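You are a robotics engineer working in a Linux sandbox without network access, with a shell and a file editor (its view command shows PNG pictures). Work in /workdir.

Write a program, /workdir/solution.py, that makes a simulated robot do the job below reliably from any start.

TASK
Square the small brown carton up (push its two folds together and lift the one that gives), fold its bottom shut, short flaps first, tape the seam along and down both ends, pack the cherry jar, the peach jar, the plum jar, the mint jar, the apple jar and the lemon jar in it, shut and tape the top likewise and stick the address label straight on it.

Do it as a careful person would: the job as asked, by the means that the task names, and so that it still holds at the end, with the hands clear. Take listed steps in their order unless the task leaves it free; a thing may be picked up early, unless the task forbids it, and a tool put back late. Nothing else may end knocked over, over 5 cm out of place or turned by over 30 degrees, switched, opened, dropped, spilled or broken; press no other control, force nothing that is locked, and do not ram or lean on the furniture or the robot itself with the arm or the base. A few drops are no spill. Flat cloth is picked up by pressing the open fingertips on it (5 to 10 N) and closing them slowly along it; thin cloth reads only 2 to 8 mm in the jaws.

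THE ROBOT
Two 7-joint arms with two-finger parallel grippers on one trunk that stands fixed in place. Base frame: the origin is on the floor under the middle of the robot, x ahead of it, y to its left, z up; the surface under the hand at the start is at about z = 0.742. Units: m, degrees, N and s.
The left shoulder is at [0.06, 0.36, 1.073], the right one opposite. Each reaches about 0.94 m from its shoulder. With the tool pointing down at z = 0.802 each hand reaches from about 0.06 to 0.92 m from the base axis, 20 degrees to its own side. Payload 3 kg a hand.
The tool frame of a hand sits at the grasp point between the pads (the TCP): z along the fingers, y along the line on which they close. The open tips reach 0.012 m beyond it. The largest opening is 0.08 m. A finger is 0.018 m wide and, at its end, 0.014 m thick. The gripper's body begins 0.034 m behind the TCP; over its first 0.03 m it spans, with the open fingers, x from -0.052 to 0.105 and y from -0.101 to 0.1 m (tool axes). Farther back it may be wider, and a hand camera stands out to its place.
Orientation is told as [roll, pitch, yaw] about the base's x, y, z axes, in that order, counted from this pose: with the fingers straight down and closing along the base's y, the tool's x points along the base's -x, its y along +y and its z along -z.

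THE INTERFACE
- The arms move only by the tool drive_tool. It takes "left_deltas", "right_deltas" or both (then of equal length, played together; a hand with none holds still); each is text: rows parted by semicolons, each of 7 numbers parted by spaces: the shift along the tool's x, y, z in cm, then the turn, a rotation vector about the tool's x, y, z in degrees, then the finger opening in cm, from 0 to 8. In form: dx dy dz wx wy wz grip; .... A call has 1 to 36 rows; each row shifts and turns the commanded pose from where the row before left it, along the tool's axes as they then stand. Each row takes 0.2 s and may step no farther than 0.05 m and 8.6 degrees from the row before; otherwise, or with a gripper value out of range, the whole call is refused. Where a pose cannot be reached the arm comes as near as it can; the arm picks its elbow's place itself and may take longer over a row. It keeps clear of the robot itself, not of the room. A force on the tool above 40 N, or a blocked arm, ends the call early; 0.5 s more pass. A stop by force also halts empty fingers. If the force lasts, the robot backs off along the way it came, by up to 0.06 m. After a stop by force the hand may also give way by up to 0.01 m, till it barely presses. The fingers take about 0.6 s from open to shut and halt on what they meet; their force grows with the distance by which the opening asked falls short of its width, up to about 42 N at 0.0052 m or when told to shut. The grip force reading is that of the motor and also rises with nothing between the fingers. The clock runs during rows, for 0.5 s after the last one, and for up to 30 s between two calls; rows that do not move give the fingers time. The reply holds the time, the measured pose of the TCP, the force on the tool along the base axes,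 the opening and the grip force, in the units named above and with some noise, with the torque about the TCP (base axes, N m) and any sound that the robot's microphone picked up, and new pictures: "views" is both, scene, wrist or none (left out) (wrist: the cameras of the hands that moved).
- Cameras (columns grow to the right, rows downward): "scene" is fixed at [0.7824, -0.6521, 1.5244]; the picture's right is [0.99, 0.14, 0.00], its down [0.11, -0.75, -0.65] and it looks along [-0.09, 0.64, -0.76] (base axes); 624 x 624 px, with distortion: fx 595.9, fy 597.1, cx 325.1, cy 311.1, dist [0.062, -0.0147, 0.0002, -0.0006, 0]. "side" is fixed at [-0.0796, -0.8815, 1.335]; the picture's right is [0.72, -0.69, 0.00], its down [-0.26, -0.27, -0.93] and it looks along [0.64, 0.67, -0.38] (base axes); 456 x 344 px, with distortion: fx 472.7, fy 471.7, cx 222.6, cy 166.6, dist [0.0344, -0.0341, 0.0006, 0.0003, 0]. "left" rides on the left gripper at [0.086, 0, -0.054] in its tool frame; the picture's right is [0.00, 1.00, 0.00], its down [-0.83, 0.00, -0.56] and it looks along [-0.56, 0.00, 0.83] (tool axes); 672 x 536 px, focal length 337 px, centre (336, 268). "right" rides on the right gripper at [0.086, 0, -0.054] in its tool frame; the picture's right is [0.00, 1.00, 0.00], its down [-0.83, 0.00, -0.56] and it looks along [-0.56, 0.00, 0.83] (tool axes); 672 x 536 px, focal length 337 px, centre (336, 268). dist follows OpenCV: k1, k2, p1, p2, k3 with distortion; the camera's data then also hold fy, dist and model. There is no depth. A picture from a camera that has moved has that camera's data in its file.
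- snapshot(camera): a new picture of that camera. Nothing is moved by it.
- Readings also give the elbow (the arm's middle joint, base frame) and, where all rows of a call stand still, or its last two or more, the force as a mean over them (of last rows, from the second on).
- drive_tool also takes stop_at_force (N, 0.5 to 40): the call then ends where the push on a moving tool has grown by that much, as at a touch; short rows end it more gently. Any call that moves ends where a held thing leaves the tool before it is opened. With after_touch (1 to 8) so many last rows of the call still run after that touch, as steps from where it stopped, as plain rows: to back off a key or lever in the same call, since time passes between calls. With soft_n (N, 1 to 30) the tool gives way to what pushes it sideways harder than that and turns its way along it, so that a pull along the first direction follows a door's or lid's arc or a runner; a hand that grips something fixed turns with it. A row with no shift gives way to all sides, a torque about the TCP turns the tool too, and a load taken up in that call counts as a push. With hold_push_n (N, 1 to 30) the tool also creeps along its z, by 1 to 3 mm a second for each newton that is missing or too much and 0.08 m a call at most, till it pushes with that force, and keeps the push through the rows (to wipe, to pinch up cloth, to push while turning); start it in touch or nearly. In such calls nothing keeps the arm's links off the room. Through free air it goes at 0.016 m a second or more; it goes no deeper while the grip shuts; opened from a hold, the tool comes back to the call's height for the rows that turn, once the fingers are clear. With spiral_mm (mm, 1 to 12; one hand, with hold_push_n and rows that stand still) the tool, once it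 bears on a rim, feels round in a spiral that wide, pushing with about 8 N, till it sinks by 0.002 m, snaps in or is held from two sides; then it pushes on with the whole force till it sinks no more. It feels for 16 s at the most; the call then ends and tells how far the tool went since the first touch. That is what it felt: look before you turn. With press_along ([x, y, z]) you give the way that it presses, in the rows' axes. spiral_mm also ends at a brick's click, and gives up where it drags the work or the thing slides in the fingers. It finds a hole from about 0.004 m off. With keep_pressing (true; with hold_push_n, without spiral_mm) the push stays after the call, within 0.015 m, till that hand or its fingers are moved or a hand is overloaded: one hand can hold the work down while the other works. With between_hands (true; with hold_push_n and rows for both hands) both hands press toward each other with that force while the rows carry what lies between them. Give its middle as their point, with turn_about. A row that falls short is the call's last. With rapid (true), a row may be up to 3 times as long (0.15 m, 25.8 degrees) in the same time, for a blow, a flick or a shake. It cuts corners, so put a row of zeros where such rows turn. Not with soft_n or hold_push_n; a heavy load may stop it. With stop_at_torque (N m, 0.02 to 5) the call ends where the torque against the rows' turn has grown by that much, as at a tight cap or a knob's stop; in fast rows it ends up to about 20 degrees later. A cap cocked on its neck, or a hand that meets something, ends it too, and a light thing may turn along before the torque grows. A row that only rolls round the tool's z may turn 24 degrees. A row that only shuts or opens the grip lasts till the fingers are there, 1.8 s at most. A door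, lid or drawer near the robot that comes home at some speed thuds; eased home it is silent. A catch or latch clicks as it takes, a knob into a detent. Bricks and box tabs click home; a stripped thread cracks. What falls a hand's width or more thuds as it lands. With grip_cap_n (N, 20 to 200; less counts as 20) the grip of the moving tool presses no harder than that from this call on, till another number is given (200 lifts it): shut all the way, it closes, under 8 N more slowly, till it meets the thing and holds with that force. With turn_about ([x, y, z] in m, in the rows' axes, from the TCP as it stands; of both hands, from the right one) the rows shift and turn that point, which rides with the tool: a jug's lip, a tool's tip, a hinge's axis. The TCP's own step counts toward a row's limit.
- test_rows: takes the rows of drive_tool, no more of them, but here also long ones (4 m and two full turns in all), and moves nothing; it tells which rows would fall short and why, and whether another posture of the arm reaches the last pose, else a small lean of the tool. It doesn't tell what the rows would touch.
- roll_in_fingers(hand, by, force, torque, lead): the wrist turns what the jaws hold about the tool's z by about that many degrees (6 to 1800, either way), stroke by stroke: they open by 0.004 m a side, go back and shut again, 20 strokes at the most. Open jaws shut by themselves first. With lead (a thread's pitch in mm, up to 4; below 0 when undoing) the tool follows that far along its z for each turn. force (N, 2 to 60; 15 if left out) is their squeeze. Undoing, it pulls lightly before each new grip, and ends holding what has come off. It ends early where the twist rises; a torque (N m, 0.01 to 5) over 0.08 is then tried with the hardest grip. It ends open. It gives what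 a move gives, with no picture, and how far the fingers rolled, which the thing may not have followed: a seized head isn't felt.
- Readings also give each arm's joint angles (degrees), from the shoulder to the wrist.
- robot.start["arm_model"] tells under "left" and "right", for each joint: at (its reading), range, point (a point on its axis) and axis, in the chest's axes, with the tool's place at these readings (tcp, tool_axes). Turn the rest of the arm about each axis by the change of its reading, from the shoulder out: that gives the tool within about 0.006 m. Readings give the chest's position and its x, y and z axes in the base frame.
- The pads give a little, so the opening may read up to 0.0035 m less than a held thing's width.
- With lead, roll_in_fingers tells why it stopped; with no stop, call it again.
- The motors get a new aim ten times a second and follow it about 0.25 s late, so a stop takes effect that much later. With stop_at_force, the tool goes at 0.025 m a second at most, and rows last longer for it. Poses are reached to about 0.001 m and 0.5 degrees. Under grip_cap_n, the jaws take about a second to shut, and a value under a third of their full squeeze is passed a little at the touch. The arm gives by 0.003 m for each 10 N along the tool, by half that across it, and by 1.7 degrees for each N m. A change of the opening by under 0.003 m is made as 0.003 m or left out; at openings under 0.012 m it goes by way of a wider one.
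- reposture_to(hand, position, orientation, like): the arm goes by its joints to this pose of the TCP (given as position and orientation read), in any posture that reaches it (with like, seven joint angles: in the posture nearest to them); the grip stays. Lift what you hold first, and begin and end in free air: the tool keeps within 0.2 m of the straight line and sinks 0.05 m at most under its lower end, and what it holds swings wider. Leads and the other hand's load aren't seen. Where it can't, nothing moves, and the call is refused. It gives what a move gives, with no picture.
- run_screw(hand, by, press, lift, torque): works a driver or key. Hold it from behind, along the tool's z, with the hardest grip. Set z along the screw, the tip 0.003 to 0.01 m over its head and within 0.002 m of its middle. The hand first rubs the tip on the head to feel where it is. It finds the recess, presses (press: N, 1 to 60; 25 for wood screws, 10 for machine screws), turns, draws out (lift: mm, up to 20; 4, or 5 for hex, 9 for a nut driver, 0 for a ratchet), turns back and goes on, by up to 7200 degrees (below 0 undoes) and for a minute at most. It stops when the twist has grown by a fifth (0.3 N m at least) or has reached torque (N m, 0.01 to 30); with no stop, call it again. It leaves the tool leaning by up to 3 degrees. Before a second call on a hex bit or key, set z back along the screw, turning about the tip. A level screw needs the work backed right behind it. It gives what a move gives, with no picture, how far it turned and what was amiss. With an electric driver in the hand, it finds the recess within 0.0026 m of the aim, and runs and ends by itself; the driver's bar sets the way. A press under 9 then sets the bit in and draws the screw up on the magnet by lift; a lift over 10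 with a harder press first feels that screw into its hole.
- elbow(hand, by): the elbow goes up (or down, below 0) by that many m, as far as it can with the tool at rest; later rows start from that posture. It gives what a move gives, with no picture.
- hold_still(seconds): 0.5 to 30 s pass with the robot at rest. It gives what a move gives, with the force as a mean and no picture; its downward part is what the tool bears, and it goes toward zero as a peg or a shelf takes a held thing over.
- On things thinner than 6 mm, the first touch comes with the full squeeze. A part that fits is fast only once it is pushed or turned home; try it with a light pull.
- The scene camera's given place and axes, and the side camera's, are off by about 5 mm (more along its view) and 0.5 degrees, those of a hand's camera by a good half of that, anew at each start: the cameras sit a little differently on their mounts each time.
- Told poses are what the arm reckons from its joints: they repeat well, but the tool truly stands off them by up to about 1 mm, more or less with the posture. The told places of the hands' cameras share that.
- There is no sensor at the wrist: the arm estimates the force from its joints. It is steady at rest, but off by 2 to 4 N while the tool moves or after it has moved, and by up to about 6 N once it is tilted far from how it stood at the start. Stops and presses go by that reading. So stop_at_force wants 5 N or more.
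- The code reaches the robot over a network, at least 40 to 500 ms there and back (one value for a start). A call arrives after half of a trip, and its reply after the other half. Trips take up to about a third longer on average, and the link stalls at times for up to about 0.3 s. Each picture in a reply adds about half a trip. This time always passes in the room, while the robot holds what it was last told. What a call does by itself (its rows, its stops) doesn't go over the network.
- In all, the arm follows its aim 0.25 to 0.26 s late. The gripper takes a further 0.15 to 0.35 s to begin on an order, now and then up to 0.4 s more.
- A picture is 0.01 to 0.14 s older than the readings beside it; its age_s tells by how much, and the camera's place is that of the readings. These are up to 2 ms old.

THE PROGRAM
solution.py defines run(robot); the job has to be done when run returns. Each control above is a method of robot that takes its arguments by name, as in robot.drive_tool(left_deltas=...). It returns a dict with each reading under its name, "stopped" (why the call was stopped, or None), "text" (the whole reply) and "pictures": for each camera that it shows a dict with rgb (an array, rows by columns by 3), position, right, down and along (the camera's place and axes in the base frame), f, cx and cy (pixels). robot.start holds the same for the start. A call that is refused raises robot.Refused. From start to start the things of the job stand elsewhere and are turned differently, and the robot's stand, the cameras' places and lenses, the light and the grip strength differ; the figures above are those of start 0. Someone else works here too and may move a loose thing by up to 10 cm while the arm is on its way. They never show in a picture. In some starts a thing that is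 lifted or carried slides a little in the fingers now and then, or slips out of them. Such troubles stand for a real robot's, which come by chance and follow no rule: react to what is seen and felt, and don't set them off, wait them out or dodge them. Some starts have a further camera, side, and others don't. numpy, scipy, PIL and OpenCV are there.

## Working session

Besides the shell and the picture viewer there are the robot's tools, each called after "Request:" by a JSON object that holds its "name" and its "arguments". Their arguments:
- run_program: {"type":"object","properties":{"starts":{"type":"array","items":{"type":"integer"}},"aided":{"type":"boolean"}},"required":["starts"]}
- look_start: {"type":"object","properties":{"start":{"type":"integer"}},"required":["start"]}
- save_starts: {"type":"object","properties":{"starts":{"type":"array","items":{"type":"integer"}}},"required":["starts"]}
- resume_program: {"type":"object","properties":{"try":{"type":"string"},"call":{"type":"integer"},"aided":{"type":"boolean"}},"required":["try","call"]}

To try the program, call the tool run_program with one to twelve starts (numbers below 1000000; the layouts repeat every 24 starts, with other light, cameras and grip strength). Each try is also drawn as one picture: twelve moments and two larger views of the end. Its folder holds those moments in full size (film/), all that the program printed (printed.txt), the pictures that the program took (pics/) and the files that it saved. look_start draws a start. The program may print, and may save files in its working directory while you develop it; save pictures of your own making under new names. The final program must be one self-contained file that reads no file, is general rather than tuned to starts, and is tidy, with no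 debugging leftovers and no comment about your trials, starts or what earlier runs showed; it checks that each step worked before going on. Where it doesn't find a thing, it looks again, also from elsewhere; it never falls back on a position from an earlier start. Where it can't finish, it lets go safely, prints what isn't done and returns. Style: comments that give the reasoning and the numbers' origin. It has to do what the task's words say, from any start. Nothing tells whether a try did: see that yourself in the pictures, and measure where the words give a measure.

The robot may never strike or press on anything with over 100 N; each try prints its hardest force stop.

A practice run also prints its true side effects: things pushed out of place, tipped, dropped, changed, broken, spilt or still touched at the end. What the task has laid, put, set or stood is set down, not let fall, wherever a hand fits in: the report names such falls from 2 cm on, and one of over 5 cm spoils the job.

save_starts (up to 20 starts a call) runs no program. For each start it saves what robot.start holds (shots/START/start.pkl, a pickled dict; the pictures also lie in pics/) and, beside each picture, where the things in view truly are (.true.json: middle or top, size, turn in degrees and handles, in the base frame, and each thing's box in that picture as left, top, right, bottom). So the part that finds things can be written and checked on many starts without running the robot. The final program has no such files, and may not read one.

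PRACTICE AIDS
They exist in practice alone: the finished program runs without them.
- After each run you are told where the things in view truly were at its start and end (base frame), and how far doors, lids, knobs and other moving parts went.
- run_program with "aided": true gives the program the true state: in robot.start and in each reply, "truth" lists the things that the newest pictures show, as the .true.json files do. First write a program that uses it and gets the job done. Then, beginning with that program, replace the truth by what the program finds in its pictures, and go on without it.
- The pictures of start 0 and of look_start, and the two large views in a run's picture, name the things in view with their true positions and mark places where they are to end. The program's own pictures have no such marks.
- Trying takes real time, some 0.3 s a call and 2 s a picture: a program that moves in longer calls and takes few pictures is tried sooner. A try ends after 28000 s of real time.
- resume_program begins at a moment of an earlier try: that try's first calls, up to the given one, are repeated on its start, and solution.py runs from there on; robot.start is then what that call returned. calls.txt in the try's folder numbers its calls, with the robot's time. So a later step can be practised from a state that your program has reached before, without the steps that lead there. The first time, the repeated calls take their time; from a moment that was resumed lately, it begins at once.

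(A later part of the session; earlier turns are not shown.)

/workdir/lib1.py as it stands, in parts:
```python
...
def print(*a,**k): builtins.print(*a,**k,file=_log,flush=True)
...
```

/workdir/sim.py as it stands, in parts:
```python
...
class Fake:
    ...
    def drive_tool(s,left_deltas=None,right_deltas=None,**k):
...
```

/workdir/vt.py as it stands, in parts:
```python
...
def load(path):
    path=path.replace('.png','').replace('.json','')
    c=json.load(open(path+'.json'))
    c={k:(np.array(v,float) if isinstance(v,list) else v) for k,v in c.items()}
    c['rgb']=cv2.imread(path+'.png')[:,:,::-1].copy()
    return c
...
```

```bash
cd /workdir && cat src/b_see.py
```

```text
# ---------------------------------------------------------------- seeing

class View:
    """A hand camera's picture. Pixels that show the robot's hands are NaN."""

    def __init__(self, hand, picture, hiding, mount):
        self.hand, self.focal = hand, picture["f"]
        self.centre = vec(picture["cx"], picture["cy"])
        self.told_place = np.array(picture["position"], float)
        self.told_axes = np.column_stack([picture["right"], picture["down"], picture["along"]])
        self.remount(mount)
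        self.rgb = picture["rgb"].astype(np.float32)
        hidden = np.zeros(self.rgb.shape[:2], np.uint8)
        for corners in hiding:
            corners = corners[(corners - self.place) @ self.axes[:, 2] > 0.02]
            if len(corners) > 2:
                cv2.fillConvexPoly(hidden, cv2.convexHull(self.pixels(corners).astype(np.int32)), 1)
        self.rgb[hidden > 0] = np.nan

    def remount(self, mount):
        """mount: how the camera truly sits against its told place, a shift and a turn in its own axes."""
        self.place = self.told_place + self.told_axes @ mount[:3]
        self.axes = self.told_axes @ Rotation.from_rotvec(mount[3:], degrees=True).as_matrix()

    def pixels(self, points):
        rays = (points - self.place) @ self.axes
        return self.centre + self.focal * rays[..., :2] / np.maximum(rays[..., 2:], 1e-3)

    def cast(self, pixel, z):
        ray = self.axes @ np.append((pixel - self.centre) / self.focal, 1.0)
        return self.place + ray * (z - self.place[2]) / ray[2]

    def colours(self, points):
        """The colours seen at a two-dimensional array of points."""
        uv = np.clip(self.pixels(points), -9, 9999).astype(np.float32)
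        return cv2.remap(self.rgb, uv, None, cv2.INTER_LINEAR, borderValue=(np.nan,) * 3)


def level_grid(middle, reach, z, step):
    xs, ys = (np.arange(c - r, c + r, step) for c, r in zip(middle, np.broadcast_to(reach, 2)))
    return np.stack([*np.meshgrid(xs, ys, indexing="ij"), np.full((len(xs), len(ys)), z)], -1)


def circle(radius, count):
    angles = np.arange(count) * 360 / count
    return radius * np.column_stack([cos(angles), sin(angles), 0 * angles])


# Each of these rises where the named thing begins, whatever the exposure and the colour cast.

def cardness(rgb):
    """Card is brighter and yellower than wood, and yellower than glare."""
    return (2 * rgb[..., 1] - 0.7 * rgb[..., 0] - rgb[..., 2]) / 60


def redness(rgb):
    return 4 * (rgb[..., 0] + rgb[..., 2] - 2 * rgb[..., 1]) / (rgb.sum(-1) + 60)


def greyness(rgb):
    """Grey paper against reddish wood."""
    return (2 * rgb[..., 1] - 1.4 * rgb[..., 0]) / 60


def whiteness(rgb):
    return rgb.min(-1) / 100


CORNERS = ((1, -1), (1, 1), (-1, 1), (-1, -1))  # of a rectangle, anticlockwise


def edge(start, end, count=20):
    """Points along a straight edge with their outward direction, for an outline run anticlockwise."""
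    start, end = np.array(start, float), np.array(end, float)
    shares = (np.arange(count) + 1) / (count + 1)
    outward = np.cross(end - start, Z)
    return np.array([(start + (end - start) * s, outward / norm(outward)) for s in shares])


def search_outline(views, outline, feature, z, middle, reach, headings, step=0.003):
    """The pose (x, y, heading) near the middle at which the outline best follows the pictures' edges."""
    half = int(norm(outline[:, 0, :2]).max() / step) + 2
    grid = level_grid(middle, np.add(reach, half * step), z, step)
    layers, scores = np.round(outline[:, 0, 2] / 0.015), [0] * len(headings)
    for layer in set(layers):  # the pictures are laid on each height that the outline has
        part = outline[layers == layer]
        slopes = np.zeros((2, *grid.shape[:2]), np.float32)
        for view in views:
            level = cv2.GaussianBlur(feature(view.colours(grid + part[:, 0, 2].mean() * Z)), (0, 0), 1.2)
            slope = np.nan_to_num(np.gradient(level))
            # Saturated, so that a long faint edge counts for more than a short glaring one.
            slopes += slope / (np.hypot(*slope) + 0.05)
        for (index, heading), axis in product(enumerate(headings), range(2)):
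            points, outward = (part @ turn(Z, heading).T).transpose(1, 0, 2)
            kernel = np.zeros((2 * half + 1,) * 2, np.float32)
            np.add.at(kernel, tuple(np.round(points[:, :2] / step).astype(int).T + half), -outward[:, axis])
            scores[index] += cv2.filter2D(slopes[axis], -1, kernel)[half:-half, half:-half]
    index, i, j = np.unravel_index(np.argmax(scores), np.shape(scores))
    return vec(*grid[i + half, j + half, :2], headings[index])


def fit_outline(views, shape, feature, z, guess, spread):
    """Moves an outline onto the nearest edges in the pictures.

    guess holds x, y, heading and then the arguments of shape; spread is how far each may be off.
    Returns the fitted values and the share of the visible outline that lies on an edge.
    """
    def placed(values):
        frame, outline = Frame(*values[:3], z), shape(*values[3:])
        return frame.world(outline[:, 0]), outline[:, 1] @ frame.axes.T

    guess, spread = np.array(guess, float), np.array(spread, float)
    values, share = guess, 0.0
    for reach in (0.012, 0.006, 0.004):
        points, outward = placed(values)
        offsets = np.arange(-reach - 0.002, reach + 0.00201, 0.0005)
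        sideways = np.cross(Z, outward)
        found, visible = [], 0
        for view in views:
            lines = points[:, None] + outward[:, None] * offsets[:, None]
            level = sum(feature(view.colours(lines + sideways[:, None] * s)) for s in (-0.002, 0, 0.002)) / 3
            level = cv2.blur(np.nan_to_num(level, nan=1e4), (3, 1))
            fall = level[:, :-6] - level[:, 6:]  # over 3 mm, which spans a blurred edge
            seen = level.max(1) < 100
            peak = (fall * (1 - 0.4 * (offsets[3:-3] / reach) ** 2)).argmax(1)
            usable = seen & (fall.max(1) > 0.08)
            pixel = view.pixels(points + outward * offsets[3:-3][peak, None])
            tangent = view.pixels(points + sideways * 0.001) - view.pixels(points)
            across = tangent[:, ::-1] * (1, -1) / norm(tangent)[:, None]
            # Scaled so that the misses come out in metres at the thing.
            across *= ((points - view.place) @ view.axes[:, 2] / view.focal)[:, None]
            found.append((view, usable, pixel, across))
            visible += seen.sum()

        def misses(trial):
            moved = placed(trial)[0]
            return np.concatenate([((v.pixels(moved) - p) * a).sum(1)[u] for v, u, p, a in found])

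        def cost(trial):
            return np.append(misses(trial) / (reach / 6), (trial - guess) / spread)

        values = least_squares(cost, values, loss="cauchy", x_scale=spread, max_nfev=15).x
        # An outline that is mostly hidden cannot reach a good share.
        share = (abs(misses(values)) < 0.002).sum() / max(visible, 0.45 * len(points))
    return values, share


def ring_depth(view, middles, radius=LID_RING):
    """How much darker than the white on both sides the ring is, in blue, at 24 places round each middle."""
    blue = [view.colours(middles[:, None] + circle(radius + d, 24))[..., 2] for d in (-0.003, 0, 0.0026)]
    return (blue[0] + blue[2]) / 2 - blue[1], np.minimum(blue[0], blue[2]) - blue[1]


def find_lids(view, middle, reach, z=TABLE + JAR_H):
    """Upright jars in one picture: a list of (pixel of the lid's middle, its ring's tint)."""
    step = 0.0015
    grid = level_grid(middle, reach, z, step)
    blue = view.colours(grid)[..., 2]

    def shifted(offset):
        shift = np.float32([[1, 0, -offset[1] / step], [0, 1, -offset[0] / step]])
        return cv2.warpAffine(blue, shift, blue.shape[::-1], borderValue=np.nan)

    # A lid is a white disc with a dark ring, brighter than what lies round it.
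    score = 0
    for way in circle(1.0, 16):
        inner, ring, outer, beyond = (shifted(way * r) for r in (0.011, LID_RING, 0.0172, 0.025))
        score = score + np.tanh(((inner + outer) / 2 - ring) / 8) + 0.6 * np.tanh((inner - beyond) / 25)
    score = np.nan_to_num(score / 16)
    lids = []
    while score.max() > 0.8 and len(lids) < 12:
        i, j = np.unravel_index(score.argmax(), score.shape)
        score[max(i - 20, 0):i + 21, max(j - 20, 0):j + 21] = 0
        near = level_grid(grid[i, j, :2], 0.0024, z, 0.0002).reshape(-1, 3)
        depth, clear = ring_depth(view, near)
        k = np.nan_to_num(np.sqrt(np.maximum(depth, 0)).mean(1)).argmax()
        white, ring = (view.colours(near[k] + circle(r, 24)[None])[0] for r in (0.0105, LID_RING))
        white = np.percentile(white, 70, 0)
        ringed = (clear[k] > -2).mean() > 0.55 and (depth[k] > 2).mean() > 0.8
        if ringed and white.min() > max(70, 0.68 * white.max()) and depth[k].mean() > 5:
            lids.append((view.pixels(near[k]), 1 - np.median(ring, 0) / white))
    return lids


# Direction of the light that each lid's ring takes away (red, green, blue), in the task's order.
JAR_TINTS = {"cherry": (0.36, 0.67, 0.65), "peach": (0.14, 0.40, 0.91), "plum": (0.53, 0.63, 0.57),
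             "mint": (0.60, 0.33, 0.72), "apple": (0.42, 0.59, 0.69), "lemon": (0.09, 0.17, 0.98)}


def gather_lids(views, middle, reach):
    """Groups the lids of several pictures by place: one list of (view, pixel, tint) for each jar."""
    groups = []
    for view in views:
        for pixel, tint in find_lids(view, middle, reach):
            place = view.cast(pixel, TABLE + JAR_H)
            same = [group for group in groups if norm(lid_place(group) - place) < 0.02]
            if same:
                same[0].append((view, pixel, tint))
            else:
                groups.append([(view, pixel, tint)])
    return groups


def lid_place(group):
    places = np.array([view.cast(pixel, TABLE + JAR_H) for view, pixel, _ in group])
    ranges = norm(places - [view.place for view, _, _ in group])
    return np.average(places, 0, ranges ** -4)  # near, steep views are much the better ones


def name_jars(groups, names, places=None):
    """Gives each name the group whose ring has the best fitting tint, and which is near its old place."""
    if not groups or not names:
        return {}
    tints = np.array([sum(tint for _, _, tint in group) for group in groups])
    cost = norm((tints / norm(tints)[:, None])[None] - np.array([JAR_TINTS[name] for name in names])[:, None])
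    cost += [0.5 / len(group) for group in groups]  # a lid that one picture alone shows may be none
    if places:
        cost += [[norm(lid_place(group) - places[name]) > 0.13 for group in groups] for name in names]
    return {names[row]: groups[column] for row, column in zip(*linear_sum_assignment(cost))}


def fit_mounts(groups):
    """How each hand camera truly sits: a lid must come out at the same place from every side."""
    spread = np.repeat([0.002, 0.25], 3)  # the told mounts are off by about 3 mm and 0.3 degrees in all

    def cost(values):
        mounts = dict(zip(HANDS, values.reshape(2, 6) * spread))
        misses = []
        for group in groups:
            for view, _, _ in group:
                view.remount(mounts[view.hand])
            place = lid_place(group)
            misses += [(view.pixels(place) - pixel) / 0.5 for view, pixel, _ in group]
        return np.concatenate([values, *misses])

    values = least_squares(cost, np.zeros(12), loss="soft_l1", f_scale=2.0).x
    return dict(zip(HANDS, values.reshape(2, 6) * spread))


# The flat carton's frame has its origin midway between the folds, with the bottom flaps toward -a.
FOLD = 0.18                            # from there to each fold
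FLAT_DEPTH = WALL_H / 2 + FLAP + 0.0005  # and to the long flaps' edges


def lying_outline(angle=2.0):
    """The upper layer of the lying carton, opened by this angle: a level long wall and a sloping short one."""
    a, n = FLAT_DEPTH, FOLD - CARD
    short = a - np.interp(angle, [2, 10], [0, 0.0035])  # when flat, the longer flap shows from underneath
    low, high = 0.004, 0.0045 + 2 * HALF_W * sin(angle)
    right = -n + 2 * HALF_W * (1 - cos(angle))
    ridge = right + 2 * HALF_L - 0.008
    return np.vstack([edge((a, n, low), (-a, n, low), 30), edge((-a, right, high), (a, right, high), 30),
                      edge((-a, ridge, high), (-a, right, high)), edge((a, right, high), (a, ridge, high)),
                      edge((-short, n, low), (-short, ridge, high), 14), edge((short, ridge, high), (short, n, low), 14)])


def top_outline(left=90.0, right=90.0, skew=0.0):
    """The long flaps of a standing carton, about their creases. 90 is shut, 0 upright, -90 spread out."""
    edges = []
    for side, angle in ((1, left), (-1, right)):
        crease = vec(side * HALF_W * sin(skew), side * HALF_W * cos(skew), 0)
        rim = crease + FLAP * vec(0, -side * sin(angle), cos(angle))
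        inner, outer = (rim, crease + side * Y * CARD / 2) if angle > 0 else (crease, rim)
        end = side * X * (HALF_L - CARD / 2)
        corners = [inner + end, outer + end, outer - end, inner - end]
        edges += [edge(corners[i], corners[i + 1], count=count) for i, count in enumerate((12, 24, 12))]
    return np.vstack(edges)


def rim_outline(lean=0.0, skew=0.0):
    """The edges of the four open flaps. The short ones stand upright, the long ones lean outward."""
    corners = [vec(a * HALF_L + n * HALF_W * sin(skew), n * HALF_W * cos(skew), FLAP) for a, n in CORNERS]
    shifts = [FLAP * vec(0, n * sin(lean), cos(lean) - 1) * abs(n) for n in (-1, 0, 1, 0)]
    return np.vstack([edge(corners[i - 1] + shift, corners[i] + shift) for i, shift in enumerate(shifts)])


# The tape gun lies on its side. Its frame has a along the handle and its origin at the handle's mid height.
GUN_Z = TABLE + 0.029
GUN_HUB, GUN_ROLLER, ROLLER_R = vec(0.129, 0.028, 0.026), vec(0.235, -0.032, 0), 0.0115


def gun_outline(half_width=0.012):
    """The red parts. The handle is tall, so it looks wider from the side."""
    ways, w = circle(1.0, 30), half_width
    return np.vstack([edge((-0.055, -w, 0), (0.045, -w, 0), count=16), edge((0.045, w, 0), (-0.055, w, 0), count=16),
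                      edge((-0.058, w, 0.006), (-0.058, -w, 0.006), count=10),
                      np.stack([GUN_HUB + 0.036 * ways, ways], 1)])


def hub_rim(picture):
    """How far the held gun's red hub reaches along a fan of rays in the picture. It is 4 cm from the camera."""
    angles, lengths = np.arange(0, 100, 10), np.arange(0, 440, 2)
    rays = (130, 80) + lengths[:, None] * np.column_stack([cos(angles), sin(angles)])[:, None]
    rgb = cv2.blur(cv2.remap(picture["rgb"], rays.astype(np.float32), None, cv2.INTER_LINEAR), (3, 1)) + 1.0
    yellow = (rgb[..., 1] - rgb[..., 2]) / rgb[..., 0]
    return lengths[(yellow[:, 5:] - yellow[:, :-5]).argmax(1)]  # the tape begins there


def tape_contrast(views, box, places):
    """How much more amber than the card beside it the carton's middle line is at places (a, h)."""
    ns = vec(-0.046, -0.04, 0.04, 0.046, -0.012, -0.004, 0.004, 0.012)
    points = box.world(np.array([[(a, n, h) for n in ns] for a, h in places]))
    rgb = np.array([view.colours(points) for view in views])
    amber = (rgb[..., 0] - rgb[..., 2]) / (rgb[..., 0] + rgb[..., 2] + 20)
    return np.nanmax(np.nanmean(amber[..., 4:], 2) - np.nanmean(amber[..., :4], 2), 0)  # one view is free of glare


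def label_outline():
    corners = [(a * LABEL_L / 2, n * LABEL_W / 2, 0) for a, n in CORNERS]
    return np.vstack([edge(corners[i - 1], corners[i], count=15) for i in range(4)])


# The leaflet leans back on a stand. Its frame has its origin at the middle of its foot.
LEAFLET_HALF, LEAFLET_SLOPE = 0.21, 0.63


def leaflet_outline():
    w, top = LEAFLET_HALF, vec(LEAFLET_SLOPE, 0, 1) * 0.025
    return np.vstack([edge((0, w, 0), (0, -w, 0), 60), edge((0, -w, 0), top - w * Y, 12), edge(top + w * Y, (0, w, 0), 12)])


def table_edges(views, middle):
    """x of the table's front edge and y of its right and left ends, found outward from the y middle."""
    step = 0.002
    grid = level_grid((0.65, middle), (0.2, 0.75), TABLE, step)
    rgb = np.array([view.colours(grid) for view in views])
    wood = np.nanmax((rgb[..., 0] - rgb[..., 2]) / (rgb[..., 0] + rgb[..., 2] + 20), 0)  # one view is free of glare
    # The wall and the next table are not brown; things on the table hide only part of a line across it.
    brown = np.nanpercentile(wood[len(wood) // 3:], 60, 0)
    plain = np.flatnonzero(cv2.blur(np.nan_to_num(brown), (1, 9))[:, 0] < 0.6 * np.nanmedian(brown))
    ys = grid[0, :, 1]
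    right = max(ys[plain][ys[plain] < middle - 0.3], default=ys[0])
    left = min(ys[plain][ys[plain] > middle + 0.3], default=ys[-1])
    # The floor is wooden too, but darker.
    light = np.log(rgb.sum(-1) + 30)[:, :, (ys > right) & (ys < left)]
    rise = np.nan_to_num(np.nanmedian(light[:, 4:] - light[:, :-4], (0, 2)))
    return grid[rise.argmax() + 2, 0, 0], right, left


def locate(views, shape, feature, z, near, reach, swing, extra=(), extra_spread=()):
    """A thing within reach and swing of the pose near: its Frame, its shape's values, the fit's share."""
    headings = near[2] + np.arange(-swing, swing + 0.1, 3)
    starts = (search_outline(views, shape(*extra), feature, z, near[:2], reach, headings), near)
    values, share = max((fit_outline(views, shape, feature, z, [*start, *extra], [0.01, 0.01, 4, *extra_spread])
                         for start in starts), key=lambda fit: fit[1])
    return Frame(*values[:3], z), values[3:], share
```

```bash
cd /workdir && cat devtail.py pre.py D; cat exp.py; ls runs | tail -20; nproc
```

```text
# ================================================================ DEV
import sys, pickle, os, traceback, glob
np.set_printoptions(precision=4, suppress=True, linewidth=250)
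_log = open("log.txt", "w")
def log(*a): print(*a, file=_log, flush=True)
def _pack(o):
    if isinstance(o, Frame): return ("F", *o.pose, o.origin[2])
    if isinstance(o, Pose): return ("P", o.place, o.axes, o.grip)
    if isinstance(o, dict): return {k: _pack(v) for k, v in o.items() if k not in ("robot", "pictures", "truth", "arms", "room")}
    return o
def _unpack(o):
    if isinstance(o, tuple) and o and isinstance(o[0], str): return {"F": Frame, "P": Pose}[o[0]](*o[1:])
    if isinstance(o, dict): return {k: _unpack(v) for k, v in o.items()}
    return o
def _where():
    f = sys._getframe(2); out = []
    while f and len(out) < 2:
        if isinstance(f.f_locals.get("self"), Job) and f.f_code.co_name[0] != "<": out.append("%s:%d" % (f.f_code.co_name, f.f_lineno))
        f = f.f_back
    return " ".join(out[:1])
class Proxy:
    def __init__(s, r): s.r, s.start, s.Refused, s.n, s.T, s.job, s.hist = r, r.start, r.Refused, 0, {}, None, []; s.truth(r.start)
    def truth(s, rep):
        for t in rep.get("truth", []): s.T[t["name"].replace("small brown ", "")] = dict(t, n=s.n)
    def __getattr__(s, name):
        def call(**k):
            s.n += 1; w = _where(); rep = getattr(s.r, name)(**k); s.truth(rep)
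            if name == "snapshot":
                if k["camera"] in HANDS: s.hist.append((s.n, k["camera"], {a: b for a, b in s.job.arms.reply.items() if a not in ("pictures", "truth")}, dict(s.T)))
                return rep
            hands = [k["hand"]] if "hand" in k else [h for h in HANDS if h + "_deltas" in k]
            line = "%d %s %s" % (s.n, w, "RP" if name == "reposture_to" else "")
            for h in hands:
                p = np.array(rep[h + "_position"]); lag = (p - (np.array(k["position"]) if "position" in k else s.job.arms.aim[h].place)) * 1000
                line += " |%s %.3f,%.3f,%.3f lag %.1f,%.1f,%.1f F %.0f,%.0f,%.0f g%.1f/%.0f q%s" % (h[0], *p, *lag, *rep[h + "_wrist_force"], rep[h + "_opening"] * 1000, rep[h + "_grip_force"], ",".join("%.0f" % q for q in rep[h + "_joint angles"]))
            if "left" in hands and abs(rep["left_opening"] - 0.022) < 0.003 and "position" not in k:
                from_ = s.job.arms.reply; s.job.arms.reply = rep; A = s.job.arms; line += " ROL %.1f,%.1f,%.1f T%.2f" % (*(A.lag("left", ROLLER) @ s.job.box.axes * 1000), np.dot(rep["left_torque"], s.job.box.left)); A.reply = from_
            log(line, *[l for l in rep["text"].split("\n") if "heard" in l or "short by" in l], "STOP " + rep["stopped"] if rep["stopped"] else "")
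            if TRACE and TRACE in w: log("       ", s.state())
            return rep
        return call
    def state(s, snap=True):
        if not s.T: return ""
        if snap: s.snapshot(camera="scene")
        T = s.T; out = "TRUTH"
        if "carton left wall" in T and "carton right wall" in T:
            l, r = (np.array(T["carton %s wall" % k]["centre"]) for k in ("left", "right")); c = (l + r) / 2
            out += " box %.4f %.4f %.4f psi %.1f age %d" % (*c, (np.degrees(np.arctan2(*(l - r)[1::-1])) + 90) % 180 - 90, s.n - min(T["carton %s wall" % k]["n"] for k in ("left", "right")))
        if "carton" in T: out += " ctn %s y%s t%s" % (T["carton"]["centre"], T["carton"]["yaw"], T["carton"]["tilt"])
        if TRACE and "red tape gun" in T: g = T["red tape gun"]; return out.split("age")[0] + "GUN %s %s y%s t%s age %d" % (g["centre"], g["handles"][0], g["yaw"], g["tilt"], s.n - g["n"])
        out += " " + " ".join("".join(w[:2] for w in k.split()[1:3]) + " %.0f" % t["now"] for k, t in T.items() if "now" in t and t["n"] > s.n - 4)
        return out
    def things(s):
        return " ".join("%s %s%s" % (k[:5], ",".join("%.3f" % v for v in t.get("handles", [t["centre"]])[0]), " y%s t%s" % (t["yaw"], t["tilt"]) if "jar" not in k or t["tilt"] > 2 else "") for k, t in s.T.items() if "carton" not in k and "feeder" not in k and "yaw" in t)
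_locate = locate
def locate(views, shape, *a, **k):
    F, extra, share = _locate(views, shape, *a, **k)
    log("  LOC %s %s %.4f %.4f %.1f" % (_where(), shape.__name__, *F.pose), np.round(extra, 3 if "gun" in shape.__name__ else 1), "share %.2f" % share)
    if "top" in shape.__name__ or "lying" in shape.__name__: log("     ", PROXY.state(PROXY.n > 8))
    return F, extra, share
_hub, _tc = hub_rim, tape_contrast
def hub_rim(v): r = _hub(v); log("  HUB", r); return r
def tape_contrast(*a): r = _tc(*a); log("  TAPE", np.round(r * 100)); return r
_notice = Room.notice_jars
def _notice2(self, *a, **k):
    seen = _notice(self, *a, **k)
    log("  JARS", *["%s %s" % (n[:3], ",".join("%.1f" % v for v in (self.jars[n][:2] - PROXY.T[n + " jar"]["centre"][:2]) * 1000) if n + " jar" in PROXY.T else self.jars[n][:2]) for n in seen])
    return seen
Room.notice_jars = _notice2
def run(robot):
    global PROXY
    P = PROXY = Proxy(robot); first = 0
    if RESUME:
        cks = [(pickle.load(open("/workdir/runs/%s/ck%d.pkl" % r, "rb")), r) for r in RESUME]
        ck, (src, first) = min(cks, key=lambda c: sum(norm(np.subtract(c[0]["arms"]["reply"][h + "_position"], robot.start[h + "_position"])) for h in HANDS) + 1e-4 * abs(c[0]["arms"]["reply"]["clock"] - robot.start.get("clock", 0)))
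        log("resumed from", src, first); P.n = ck["n"]; P.T = ck["T"]; P.start = ck["arms"]["reply"]
    job = P.job = Job(P)
    if RESUME:
        for o, k in ((job, "job"), (job.arms, "arms"), (job.room, "room")): o.__dict__.update(_unpack(ck[k]))
    try:
        if EXP: exec(EXP, dict(globals(), job=job, arms=job.arms, P=P, src=src if RESUME else None))
        for i, (name, step) in enumerate(job.steps()):
            if i < first: continue
            pickle.dump(dict(job=_pack(job.__dict__), arms=_pack(job.arms.__dict__), room=_pack(job.room.__dict__), n=P.n, T=P.T), open("ck%d.pkl" % i, "wb"))
            if i > LAST: break
            log("== STEP %d %s (call %d, t %.0f)" % (i, name, P.n, job.arms.reply["clock"]))
            step()
            log("   ", P.state()); log("   ", P.things())
            if i == 0: log("    room", job.room.front, job.room.right, job.room.wall, "work", job.work.pose, "mounts", *job.arms.mounts.values(), "jars", *["%s %s" % (n[:3], p[:2]) for n, p in job.room.jars.items()])
        log("== END OK t %.0f" % job.arms.reply["clock"])
    except (Trouble, robot.Refused) as e:
        log("== TROUBLE", str(e)[:110], [f.name + ":%d" % f.lineno for f in traceback.extract_tb(e.__traceback__)][1:]); log("   ", P.state()); log("   ", P.things())
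        if LET_GO: job.let_go()
    except Exception:
        log("== CRASH", traceback.format_exc())
    pickle.dump(P.hist, open("hist.pkl", "wb"))
arms.reply=P.r.start; box=job.box; roll=job.roll
for h in HANDS: arms.aim[h]=arms.reading(h)
arms.aim["left"].grip=0
arms.repose("left",arms.aim["left"],arms.reply["left_joint angles"])
a0,n0,h0=box.local(arms.aim["left"].world(ROLLER)); log("roller",a0,n0,h0)
job.gun_home=Pose(job.room.gun.at(*GUN_GRIP), job.room.gun.axes @ GUN_HOLD, 0)
def finish(wall,pitch=133):
    roll((wall + 0.012, -TAIL, pitch), (wall + 0.014, 0.04, 120), step=0.02)
    roll((0.05, 0.08, 90, 0.1))
    job.put_gun_back(); arms.aim["right"]=arms.reading("right"); arms.repose("right",arms.aim["right"]+0.02*Z,arms.reply["right_joint angles"])
    log("TAPED",job.taped())
    raise Trouble("end")
#!/bin/bash
# D RUNDIR: gun log, terse
grep -v "^    cherr" /workdir/runs/$1/log.txt | sed -E "s/ q[-0-9,]+//g; s/0\.([0-9]{3})/.\1/g; s/^([0-9]+) [a-z_]*:?/\1 /; s/\|l [-0-9.,]+ lag [-0-9.,]+ //; s/TRUTH box//; s/age.*//" | cut -c1-${W:-120}
arms.reply=P.r.start; box=job.box; roll=job.roll
for h in HANDS: arms.aim[h]=arms.reading(h)
arms.aim["left"].grip=0
arms.repose("left",arms.aim["left"],arms.reply["left_joint angles"])
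a0,n0,h0=box.local(arms.aim["left"].world(ROLLER)); log("roller",a0,n0,h0)
job.gun_home=Pose(job.room.gun.at(*GUN_GRIP), job.room.gun.axes @ GUN_HOLD, 0)
def finish(wall,pitch=133):
    roll((wall + 0.012, -TAIL, pitch), (wall + 0.014, 0.04, 120), step=0.02)
    roll((0.05, 0.08, 90, 0.1))
    job.put_gun_back(); arms.aim["right"]=arms.reading("right"); arms.repose("right",arms.aim["right"]+0.02*Z,arms.reply["right_joint angles"])
    log("TAPED",job.taped())
    raise Trouble("end")
wall=a0-0.0054
roll((a0,-0.009,151),step=0.01,wait=2)
roll((wall-0.003,-0.009,151),step=0.003,wait=1)
roll((wall-0.005,-0.012,151),(wall-0.009,-0.053,149),step=0.008)
for pitch in (142,138,135,132):
    roll((wall-0.003,-0.055,pitch),swing=2,wait=2)
    if "snap" in arms.sounds: break
finish(wall,pitch)
061_start16
061_start17
061_start18
061_start19
061_start20
061_start21
061_start22
061_start23
062_start20
063_start22
064_start20
065_start20
066_start20
067_start20
068_start20
069_start20
070_start20
071_start20
072_start20
073_start20
2
```

```bash
cd /workdir && python3 -c "
import pickle
d=pickle.load(open('shots/20/start.pkl','rb'))
print(list(d)); print(d['text'][:1500])
"; ls shots; grep -h -o "g[0-9.]*/[0-9]*" runs/07*/log.txt | sort | uniq -c | sort -rn | head -8; ./D 071_start20 | head -60
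```

```text
['stopped', 'text', 'clock', 'left_position', 'left_orientation', 'left_wrist_force', 'left_torque', 'left_opening', 'left_grip_force', 'left_joint angles', 'left_elbow', 'right_position', 'right_orientation', 'right_wrist_force', 'right_torque', 'right_opening', 'right_grip_force', 'right_joint angles', 'right_elbow', 'chest position', 'chest axes', 'pictures', 'arm_model']
clock: 0.0
left_position: [0.4856, 0.1919, 1.0032]
left_orientation: [0.0, 0.1, -0.1]
left_wrist_force: [0.0, 0.0, 0.0]
left_torque: [0.0, 0.0, 0.0]
left_opening: 0.0799
left_grip_force: 0.2
left_joint angles: [14.9, -10.3, 6.6, 141.0, 1.6, 49.3, 20.3]
left_elbow: [0.0808, 0.3451, 1.3988]
right_position: [0.6595, -0.2317, 1.0374]
right_orientation: [0.0, 0.0, -0.1]
right_wrist_force: [0.0, 0.0, 0.0]
right_torque: [0.0, 0.0, 0.0]
right_opening: 0.0799
right_grip_force: 0.0
right_joint angles: [7.6, 12.9, 4.8, 106.8, -1.2, 60.3, 13.0]
right_elbow: [0.2082, -0.3331, 1.363]
chest position: [-0.0001, 0.0001, 1.0731]
chest axes: [[1.0, -0.0004, 0.0], [0.0004, 1.0, 0.0], [0.0, 0.0, 1.0]]
0
1
10
1000
11
12
13
14
15
16
17
18
19
2
20
21
22
23
24
25
29
3
34
4
48
5
5003
53
6
7
8
9
     47 g22.1/25
     19 g79.9/0
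     13 g22.6/25
     11 g22.3/25
     10 g23.5/25
      8 g22.8/25
      7 g49.9/0
      6 g22.1/26
resumed from 061_start20 5
== STEP 5 tape the bottom (call 151, t 270)
152 1288 RP F 0,-1,-1 g79.9/0 
154 1288 RP F -1,-1,0 g79.9/0 
  LOC grip_gun:1290 gun_outline .6735 .4280 -1.0 [.011] share 0.79
156 1293  F 0,1,-2 g79.9/0 
  LOC grip_gun:1294 gun_outline .6746 .4276 -1.0 [.011] share 1.00
158 1295  F 1,0,0 g49.9/0 
159 1296  F 1,0,-2 g49.9/0 
160 1297  F -0,2,-2 g22.1/25 ROL -0.3,0.2,0.9 T-0.02 
  HUB [286 278 276 274 272 270 262 258 256 254]
162 1314  F 0,1,-5 g22.1/25 ROL -1.0,-0.2,-0.3 T0.41 
163 1315  F 1,0,-6 g22.1/25 ROL 0.0,-0.8,0.5 T0.41 
164 1316  F 1,4,-4 g22.1/24 ROL 2.0,0.1,0.6 T0.03 
  HUB [284 276 274 270 270 266 266 262 260 256]
166 1335  F 1,3,-3 g22.1/25 ROL -1.2,0.3,-0.8 T0.07 
167 1335  F 0,2,-5 g22.1/25 ROL -0.7,0.4,-1.0 T0.04 
168 1353  F 1,2,-6 g22.1/25 ROL -0.3,-0.1,-0.4 T0.17 
169 1353  F 0,1,-5 g22.1/25 ROL -1.5,0.7,-0.7 T0.38 
170 1353  F -2,1,-5 g22.1/25 ROL -3.7,0.2,-2.1 T0.57 
171 1353  F -3,1,-4 g22.1/26 ROL -4.7,0.0,-2.2 T0.68 
172 1353  F -4,0,-5 g22.3/26 ROL -4.5,0.2,-2.3 T0.66 
173 1353  F -6,-0,-3 g22.3/25 ROL -5.0,0.3,-2.0 T0.63 
174 1335  F -3,1,-6 g22.3/25 ROL -4.5,-0.4,-2.5 T0.86 
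175 1335  F -4,2,-6 g22.6/25 ROL -4.8,-0.2,-2.3 T0.78 heard: rip 
176 1335  F -3,2,-4 g22.8/25 ROL -4.8,-0.6,-2.5 T0.83 heard: rip 
177 1335  F -3,0,-5 g22.8/25 ROL -5.0,-0.2,-2.6 T0.91 
178 1335  F -1,0,-3 g22.1/26 ROL 1.6,1.3,-0.8 T-0.16 heard: rip 
179 1380  F -0,1,3 g22.1/25 ROL 0.4,0.7,1.9 T-0.15 
180 1335  F -0,2,3 g22.1/25 ROL -0.2,0.7,1.8 T0.03 heard: rip 
181 1340  |r .635,-.038,.931 lag 0.4,-0.4,0.5 F -4,2,0 g79.9/0 
182 1341  |r .635,-.038,.926 lag 0.5,-0.5,8.1 F -8,0,18 g79.9/0 
183 1335  F -1,2,1 g22.1/25 ROL -0.4,1.0,0.8 T-0.04 heard: rip, rip, rip, rip 
184 1335  F -0,1,-2 g22.1/25 ROL 0.6,0.2,-0.5 T-0.23 heard: rip 
185 1335  F -0,2,-2 g22.1/25 ROL 0.3,0.9,-0.3 T-0.31 
186 1353  F 1,0,-2 g22.1/25 ROL 0.6,1.3,-0.1 T-0.41 
187 1353  F 6,2,-5 g22.1/25 ROL 2.8,1.2,-1.6 T-0.54 
188 1353  F 5,2,-5 g22.1/25 ROL 3.0,1.0,-0.5 T-0.69 
189 1353  F 6,2,-3 g22.1/25 ROL 3.4,1.1,-1.9 T-0.75 heard: rip 
190 1353  F 4,4,-2 g22.3/25 ROL 3.3,1.1,-1.3 T-0.73 heard: rip 
191 1335  F 5,3,-1 g22.3/25 ROL 2.9,0.1,-1.0 T-0.79 
192 1335  F 6,4,-1 g22.3/25 ROL 3.4,1.1,-1.4 T-0.83 
193 1335  F 3,2,-1 g22.6/25 ROL 3.5,1.1,-1.9 T-0.72 
194 1335  F 6,4,-1 g22.6/25 ROL 3.6,0.4,-1.4 T-0.89 
195 1335  F 3,3,-3 g22.6/25 ROL 1.5,1.2,-0.4 T-0.59 
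196 1335  F 3,3,-2 g22.6/25 ROL 0.5,1.5,0.1 T-0.46 
197 1335  F 7,4,-1 g22.6/25 ROL 4.5,1.4,0.8 T-0.71 
198 1335  F 11,6,5 g22.8/25 ROL 7.5,2.0,3.3 T-0.64 
199 1335  F 14,6,8 g23.5/25 ROL 9.7,2.3,5.0 T-0.48 
200 1335  F 15,6,11 g24.2/25 ROL 10.4,2.6,6.9 T-0.65 
201 1335  F 19,6,16 g24.7/25 ROL 11.5,2.5,10.7 T-0.70 
== TROUBLE the tape is not cut ['tape:1424', 'lay_strip:1396']
     .6150 .0290 .8630 psi 17.4 
```

```bash
cd /workdir && cat > solution.py <<'E'
def run(robot):
    out=[]
    def g(v,**k):
        r=robot.drive_tool(left_deltas=";".join(["0 0 0 0 0 0 %s"%v]*5),**k); out.append("%.1f"%r["left_grip_force"])
    g(0); g(3); g(0,grip_cap_n=25); g(3); g(0,grip_cap_n=200); g(3); g(0); g(3); g(0,grip_cap_n=20)
    print(*out)
E
```

```text
(no output)
```

Request:
{"name": "run_program", "arguments": {"starts": [20,14,15], "aided": true}}

```text
start 20: the program ran to its end; ended at 20 s after 9 calls; force stops 0; side effects: none; picture: runs/074_start20/film.png
truly, at the start (base frame, m): cherry jar middle [0.628, 0.261, 0.77], turned 161.0 degrees; small brown carton inside top [0.679, 0.086, 0.82], turned -97.0 degrees; peach jar middle [0.729, 0.295, 0.77], turned -90.0 degrees; plum jar middle [0.823, 0.292, 0.77], turned -84.0 degrees; mint jar middle [0.674, -0.364, 0.77], turned 160.0 degrees; apple jar middle [0.633, -0.207, 0.77], turned 70.0 degrees; lemon jar middle [0.755, -0.215, 0.77], turned -62.0 degrees; address label middle [0.757, -0.335, 0.817], turned -90.0 degrees; label feeder middle [0.783, -0.335, 0.779], turned -90.0 degrees; small brown carton left bottom flap middle [0.643, 0.121, 0.75], turned to 0.0 degrees (shut 90.0, open 0.0); small brown carton front bottom flap middle [0.636, 0.091, 0.744], turned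 to 0.0 degrees (shut 90.0, open 0.0); small brown carton right wall middle [0.697, -0.098, 0.746], turned to 2.0 degrees (shut 90.0, open 0.0); small brown carton right bottom flap middle [0.618, -0.088, 0.746], turned to -0.0 degrees (shut 90.0, open 0.0); small brown carton back wall middle [0.701, -0.068, 0.753], turned to 178.0 degrees (shut 90.0, open 0.0); small brown carton back bottom flap middle [0.618, -0.058, 0.753], turned to 0.0 degrees (shut 90.0, open 0.0); small brown carton right top flap middle [0.777, -0.107, 0.746], turned to -0.0 degrees (shut 90.0, open 0.0)
truly, at the end (base frame, m): cherry jar middle [0.628, 0.261, 0.77], turned 161.0 degrees; small brown carton inside top [0.679, 0.086, 0.82], turned -97.0 degrees; peach jar middle [0.729, 0.295, 0.77], turned -90.0 degrees; plum jar middle [0.823, 0.292, 0.77], turned -84.0 degrees; mint jar middle [0.674, -0.364, 0.77], turned 160.0 degrees; apple jar middle [0.633, -0.207, 0.77], turned 70.0 degrees; lemon jar middle [0.755, -0.215, 0.77], turned -62.0 degrees; address label middle [0.757, -0.335, 0.817], turned -90.0 degrees; label feeder middle [0.783, -0.335, 0.779], turned -90.0 degrees; small brown carton left bottom flap middle [0.643, 0.121, 0.75], turned to 0.0 degrees (shut 90.0, open 0.0); small brown carton front bottom flap middle [0.636, 0.091, 0.744], turned to 0.0 degrees (shut 90.0, open 0.0); small brown carton right wall middle [0.697, -0.098, 0.746], turned to 2.0 degrees (shut 90.0, open 0.0); small brown carton right bottom flap middle [0.618, -0.088, 0.746], turned to -0.0 degrees (shut 90.0, open 0.0); small brown carton back wall middle [0.701, -0.068, 0.753], turned to 178.0 degrees (shut 90.0, open 0.0); small brown carton back bottom flap middle [0.618, -0.058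, 0.753], turned to 0.0 degrees (shut 90.0, open 0.0); small brown carton right top flap middle [0.777, -0.107, 0.746], turned to -0.0 degrees (shut 90.0, open 0.0)
truly, parts that move: small brown carton left bottom flap turns from 90 (shut) to 0 (open) degrees: 0 at the start, 0 to 0 on the way, 0 at the end; small brown carton front bottom flap turns from 90 (shut) to 0 (open) degrees: 0 at the start, 0 to 0 on the way, 0 at the end; small brown carton right wall turns from 90 (shut) to 0 (open) degrees: 2 at the start, 2 to 2 on the way, 2 at the end; small brown carton right bottom flap turns from 90 (shut) to 0 (open) degrees: -0 at the start, -0 to -0 on the way, -0 at the end; small brown carton back wall turns from 90 (shut) to 0 (open) degrees: 178 at the start, 178 to 178 on the way, 178 at the end; small brown carton back bottom flap turns from 90 (shut) to 0 (open) degrees: 0 at the start, 0 to 0 on the way, 0 at the end; small brown carton right top flap turns from 90 (shut) to 0 (open) degrees: -0 at the start, -0 to -0 on the way, -0 at the end
19.4 0.0 19.8 0.0 19.7 0.0 19.5 0.1 5.2

start 14: the program ran to its end; ended at 20 s after 9 calls; force stops 0; side effects: none; picture: runs/074_start14/film.png
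truly, at the start (base frame, m): small brown carton middle [0.635, 0.198, 0.744], turned -80.0 degrees; cherry jar middle [0.614, 0.364, 0.77], turned 38.0 degrees; small brown carton inside top [0.596, 0.191, 0.82], turned -80.0 degrees; peach jar middle [0.7, 0.362, 0.77], turned -178.0 degrees; plum jar middle [0.796, 0.377, 0.77], turned -17.0 degrees; mint jar middle [0.678, -0.116, 0.77], turned -1.0 degrees; apple jar middle [0.596, -0.197, 0.77], turned -48.0 degrees; lemon jar middle [0.893, -0.171, 0.77], turned 74.0 degrees; address label middle [0.744, -0.228, 0.817], turned -95.0 degrees; small brown carton left bottom flap middle [0.551, 0.214, 0.75], turned to 0.0 degrees (shut 90.0, open 0.0); small brown carton front bottom flap middle [0.553, 0.183, 0.744], turned to 0.0 degrees (shut 90.0, open 0.0); label feeder middle [0.77, -0.231, 0.779], turned -95.0 degrees; small brown carton left wall middle [0.63, 0.227, 0.75], turned to 2.0 degrees (shut 90.0, open 0.0); small brown carton right bottom flap middle [0.587, 0.007, 0.746], turned to -0.0 degrees (shut 90.0, open 0.0); small brown carton back bottom flap middle [0.578, 0.036, 0.753], turned to 0.0 degrees (shut 90.0, open 0.0); small brown carton right wall middle [0.666, 0.02, 0.746], turned to 2.0 degrees (shut 90.0, open 0.0)
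truly, at the end (base frame, m): small brown carton middle [0.635, 0.198, 0.744], turned -80.0 degrees; cherry jar middle [0.614, 0.364, 0.77], turned 38.0 degrees; small brown carton inside top [0.596, 0.191, 0.82], turned -80.0 degrees; peach jar middle [0.7, 0.362, 0.77], turned -178.0 degrees; plum jar middle [0.796, 0.377, 0.77], turned -17.0 degrees; mint jar middle [0.678, -0.116, 0.77], turned -1.0 degrees; apple jar middle [0.596, -0.197, 0.77], turned -48.0 degrees; lemon jar middle [0.893, -0.171, 0.77], turned 74.0 degrees; address label middle [0.744, -0.228, 0.817], turned -95.0 degrees; small brown carton left bottom flap middle [0.551, 0.214, 0.75], turned to 0.0 degrees (shut 90.0, open 0.0); small brown carton front bottom flap middle [0.553, 0.183, 0.744], turned to 0.0 degrees (shut 90.0, open 0.0); label feeder middle [0.77, -0.231, 0.779], turned -95.0 degrees; small brown carton left wall middle [0.63, 0.227, 0.75], turned to 2.0 degrees (shut 90.0, open 0.0); small brown carton right bottom flap middle [0.587, 0.007, 0.746], turned to -0.0 degrees (shut 90.0, open 0.0); small brown carton back bottom flap middle [0.578, 0.036, 0.753], turned to 0.0 degrees (shut 90.0, open 0.0); small brown carton right wall middle [0.666, 0.02, 0.746], turned to 2.0 degrees (shut 90.0, open 0.0)
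truly, parts that move: small brown carton left bottom flap turns from 90 (shut) to 0 (open) degrees: 0 at the start, 0 to 0 on the way, 0 at the end; small brown carton front bottom flap turns from 90 (shut) to 0 (open) degrees: 0 at the start, 0 to 0 on the way, 0 at the end; small brown carton left wall turns from 90 (shut) to 0 (open) degrees: 2 at the start, 2 to 2 on the way, 2 at the end; small brown carton right bottom flap turns from 90 (shut) to 0 (open) degrees: -0 at the start, -0 to -0 on the way, -0 at the end; small brown carton back bottom flap turns from 90 (shut) to 0 (open) degrees: 0 at the start, 0 to 0 on the way, 0 at the end; small brown carton right wall turns from 90 (shut) to 0 (open) degrees: 2 at the start, 2 to 2 on the way, 2 at the end
18.8 0.0 20.4 0.0 20.5 0.1 20.5 0.0 0.0

start 15: the program ran to its end; ended at 20 s after 9 calls; force stops 0; side effects: none; picture: runs/074_start15/film.png
truly, at the start (base frame, m): small brown carton middle [0.716, 0.075, 0.744], turned -98.0 degrees; cherry jar middle [0.644, 0.244, 0.77], turned -100.0 degrees; small brown carton inside top [0.677, 0.081, 0.82], turned -98.0 degrees; peach jar middle [0.715, 0.25, 0.77], turned -105.0 degrees; plum jar middle [0.807, 0.246, 0.77], turned -125.0 degrees; mint jar middle [0.658, -0.206, 0.77], turned 28.0 degrees; apple jar middle [0.616, -0.326, 0.77], turned 69.0 degrees; lemon jar middle [0.793, -0.223, 0.77], turned -15.0 degrees; address label middle [0.76, -0.345, 0.817], turned -90.0 degrees; small brown carton left bottom flap middle [0.642, 0.116, 0.75], turned to 0.0 degrees (shut 90.0, open 0.0); small brown carton front bottom flap middle [0.633, 0.087, 0.744], turned to 0.0 degrees (shut 90.0, open 0.0); small brown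 carton left wall middle [0.721, 0.105, 0.75], turned to 2.0 degrees (shut 90.0, open 0.0); red tape gun middle [0.799, 0.408, 0.771], turned 13.0 degrees; small brown carton right bottom flap middle [0.611, -0.092, 0.746], turned to -0.0 degrees (shut 90.0, open 0.0); small brown carton back bottom flap middle [0.612, -0.061, 0.753], turned to 0.0 degrees (shut 90.0, open 0.0); small brown carton left top flap middle [0.8, 0.093, 0.75], turned to 0.0 degrees (shut 90.0, open 0.0)
truly, at the end (base frame, m): small brown carton middle [0.716, 0.075, 0.744], turned -98.0 degrees; cherry jar middle [0.644, 0.244, 0.77], turned -100.0 degrees; small brown carton inside top [0.677, 0.081, 0.82], turned -98.0 degrees; peach jar middle [0.715, 0.25, 0.77], turned -105.0 degrees; plum jar middle [0.807, 0.246, 0.77], turned -125.0 degrees; mint jar middle [0.658, -0.206, 0.77], turned 28.0 degrees; apple jar middle [0.616, -0.326, 0.77], turned 69.0 degrees; lemon jar middle [0.793, -0.223, 0.77], turned -15.0 degrees; address label middle [0.76, -0.345, 0.817], turned -90.0 degrees; small brown carton left bottom flap middle [0.642, 0.116, 0.75], turned to 0.0 degrees (shut 90.0, open 0.0); small brown carton front bottom flap middle [0.633, 0.087, 0.744], turned to 0.0 degrees (shut 90.0, open 0.0); small brown carton left wall middle [0.721, 0.105, 0.75], turned to 2.0 degrees (shut 90.0, open 0.0); red tape gun middle [0.799, 0.408, 0.771], turned 13.0 degrees; small brown carton right bottom flap middle [0.611, -0.092, 0.746], turned to -0.0 degrees (shut 90.0, open 0.0); small brown carton back bottom flap middle [0.612, -0.061, 0.753], turned to 0.0 degrees (shut 90.0, open 0.0); small brown carton left top flap middle [0.8, 0.093, 0.75], turned to 0.0 degrees (shut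 90.0, open 0.0)
truly, parts that move: small brown carton left bottom flap turns from 90 (shut) to 0 (open) degrees: 0 at the start, 0 to 0 on the way, 0 at the end; small brown carton front bottom flap turns from 90 (shut) to 0 (open) degrees: 0 at the start, 0 to 0 on the way, 0 at the end; small brown carton left wall turns from 90 (shut) to 0 (open) degrees: 2 at the start, 2 to 2 on the way, 2 at the end; small brown carton right bottom flap turns from 90 (shut) to 0 (open) degrees: -0 at the start, -0 to -0 on the way, -0 at the end; small brown carton back bottom flap turns from 90 (shut) to 0 (open) degrees: 0 at the start, 0 to 0 on the way, 0 at the end; small brown carton left top flap turns from 90 (shut) to 0 (open) degrees: 0 at the start, 0 to 0 on the way, 0 at the end
26.7 0.0 7.8 0.0 29.3 0.0 29.3 0.2 26.8
```

```bash
cd /workdir && for r in 066 067 068 069 070 072; do echo "--- $r"; W=70 ./D ${r}_start20 | grep -A60 -E "^18[0-9] .*\|r|roller" | grep -v "|r\|RP\|LOC" | head -17; done
```

```text
--- 066
--- 067
--- 068
--- 069
--- 070
181 1336  F -0,1,3 g22.1/25 ROL -0.1,0.8,0.5 T0.37 heard: rip, rip, ri
182 1336  F 1,2,-3 g22.1/25 ROL 2.1,0.5,-2.1 T-0.26 
183 1336  F 2,1,-3 g22.1/25 ROL 1.0,2.1,-0.9 T-0.31 
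184 1376  F 0,2,-4 g22.1/25 ROL 1.1,1.3,-1.0 T-0.16 
185 1376  F 3,-0,-2 g22.1/26 ROL 2.8,2.4,-1.7 T-0.54 
186 1376  F 3,3,-4 g22.1/26 ROL 3.6,1.9,-2.3 T-0.62 
187 1376  F 5,2,-4 g22.1/25 ROL 4.4,2.3,-2.6 T-0.58 
188 1376  F 5,3,-4 g22.1/25 ROL 4.7,2.1,-2.3 T-0.61 
189 1336  F 2,3,-1 g22.3/25 ROL 2.9,0.3,-1.7 T-0.69 
190 1336  F -0,2,-4 g22.3/25 ROL -0.9,0.1,-0.5 T-0.19 
191 1336  F 1,3,-3 g22.3/25 ROL -0.1,1.3,-1.0 T-0.31 
192 1376  F 1,2,-4 g22.3/26 ROL 0.5,1.3,-0.6 T-0.27 
193 1376  F 2,2,-2 g22.3/25 ROL 0.7,1.2,-0.6 T-0.40 
194 1376  F 4,4,-3 g22.3/25 ROL 3.7,1.5,-2.6 T-0.88 
195 1376  F 3,5,-2 g22.6/25 ROL 4.0,1.9,-3.1 T-0.83 heard: rip 
196 1376  F 4,5,-3 g22.6/25 ROL 4.0,1.4,-2.6 T-0.74 
197 1376  F 5,4,-2 g22.6/25 ROL 4.1,1.2,-2.8 T-0.73 
--- 072
roller .12782365052265257 .0008400309789099407 -.011203818770261663
153 1335  F 1,3,-4 g22.1/25 ROL 1.1,0.2,-0.6 T-0.18 
dab .002 .006
154 1335  F 4,4,-2 g22.1/25 ROL 4.1,1.6,-1.3 T-0.60 
155 1335  F -0,3,-2 g22.1/25 ROL 0.3,0.7,0.2 T-0.26 
dab .005 .008
156 1335  F 5,3,-3 g22.6/25 ROL 4.2,1.7,-2.2 T-0.75 
157 1335  F 2,1,-4 g22.6/25 ROL -0.1,0.3,-0.2 T-0.24 
dab 0.02 .008
158 1335  F 4,3,-2 g22.6/25 ROL 2.9,0.3,-2.5 T-0.49 
159 1335  F -1,2,-2 g22.6/25 ROL 0.7,0.5,-0.4 T-0.27 
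dab 0.02 .012
160 1335  F 6,4,-4 g23.0/25 ROL 4.3,0.6,-1.3 T-0.64 
161 1335  F -1,2,-2 g23.0/25 ROL -0.0,0.3,-0.2 T-0.26 
dab 0.02 .016
162 1335  F 7,2,-4 g23.5/25 ROL 4.6,0.6,-2.1 T-0.73 
163 1335  F 0,0,-2 g23.5/25 ROL 0.3,0.6,-0.2 T-0.35 
```

```bash
cd /workdir && ./mk 5 061_start15:5
```

```text
('061_start15', 5) resume call 181
```

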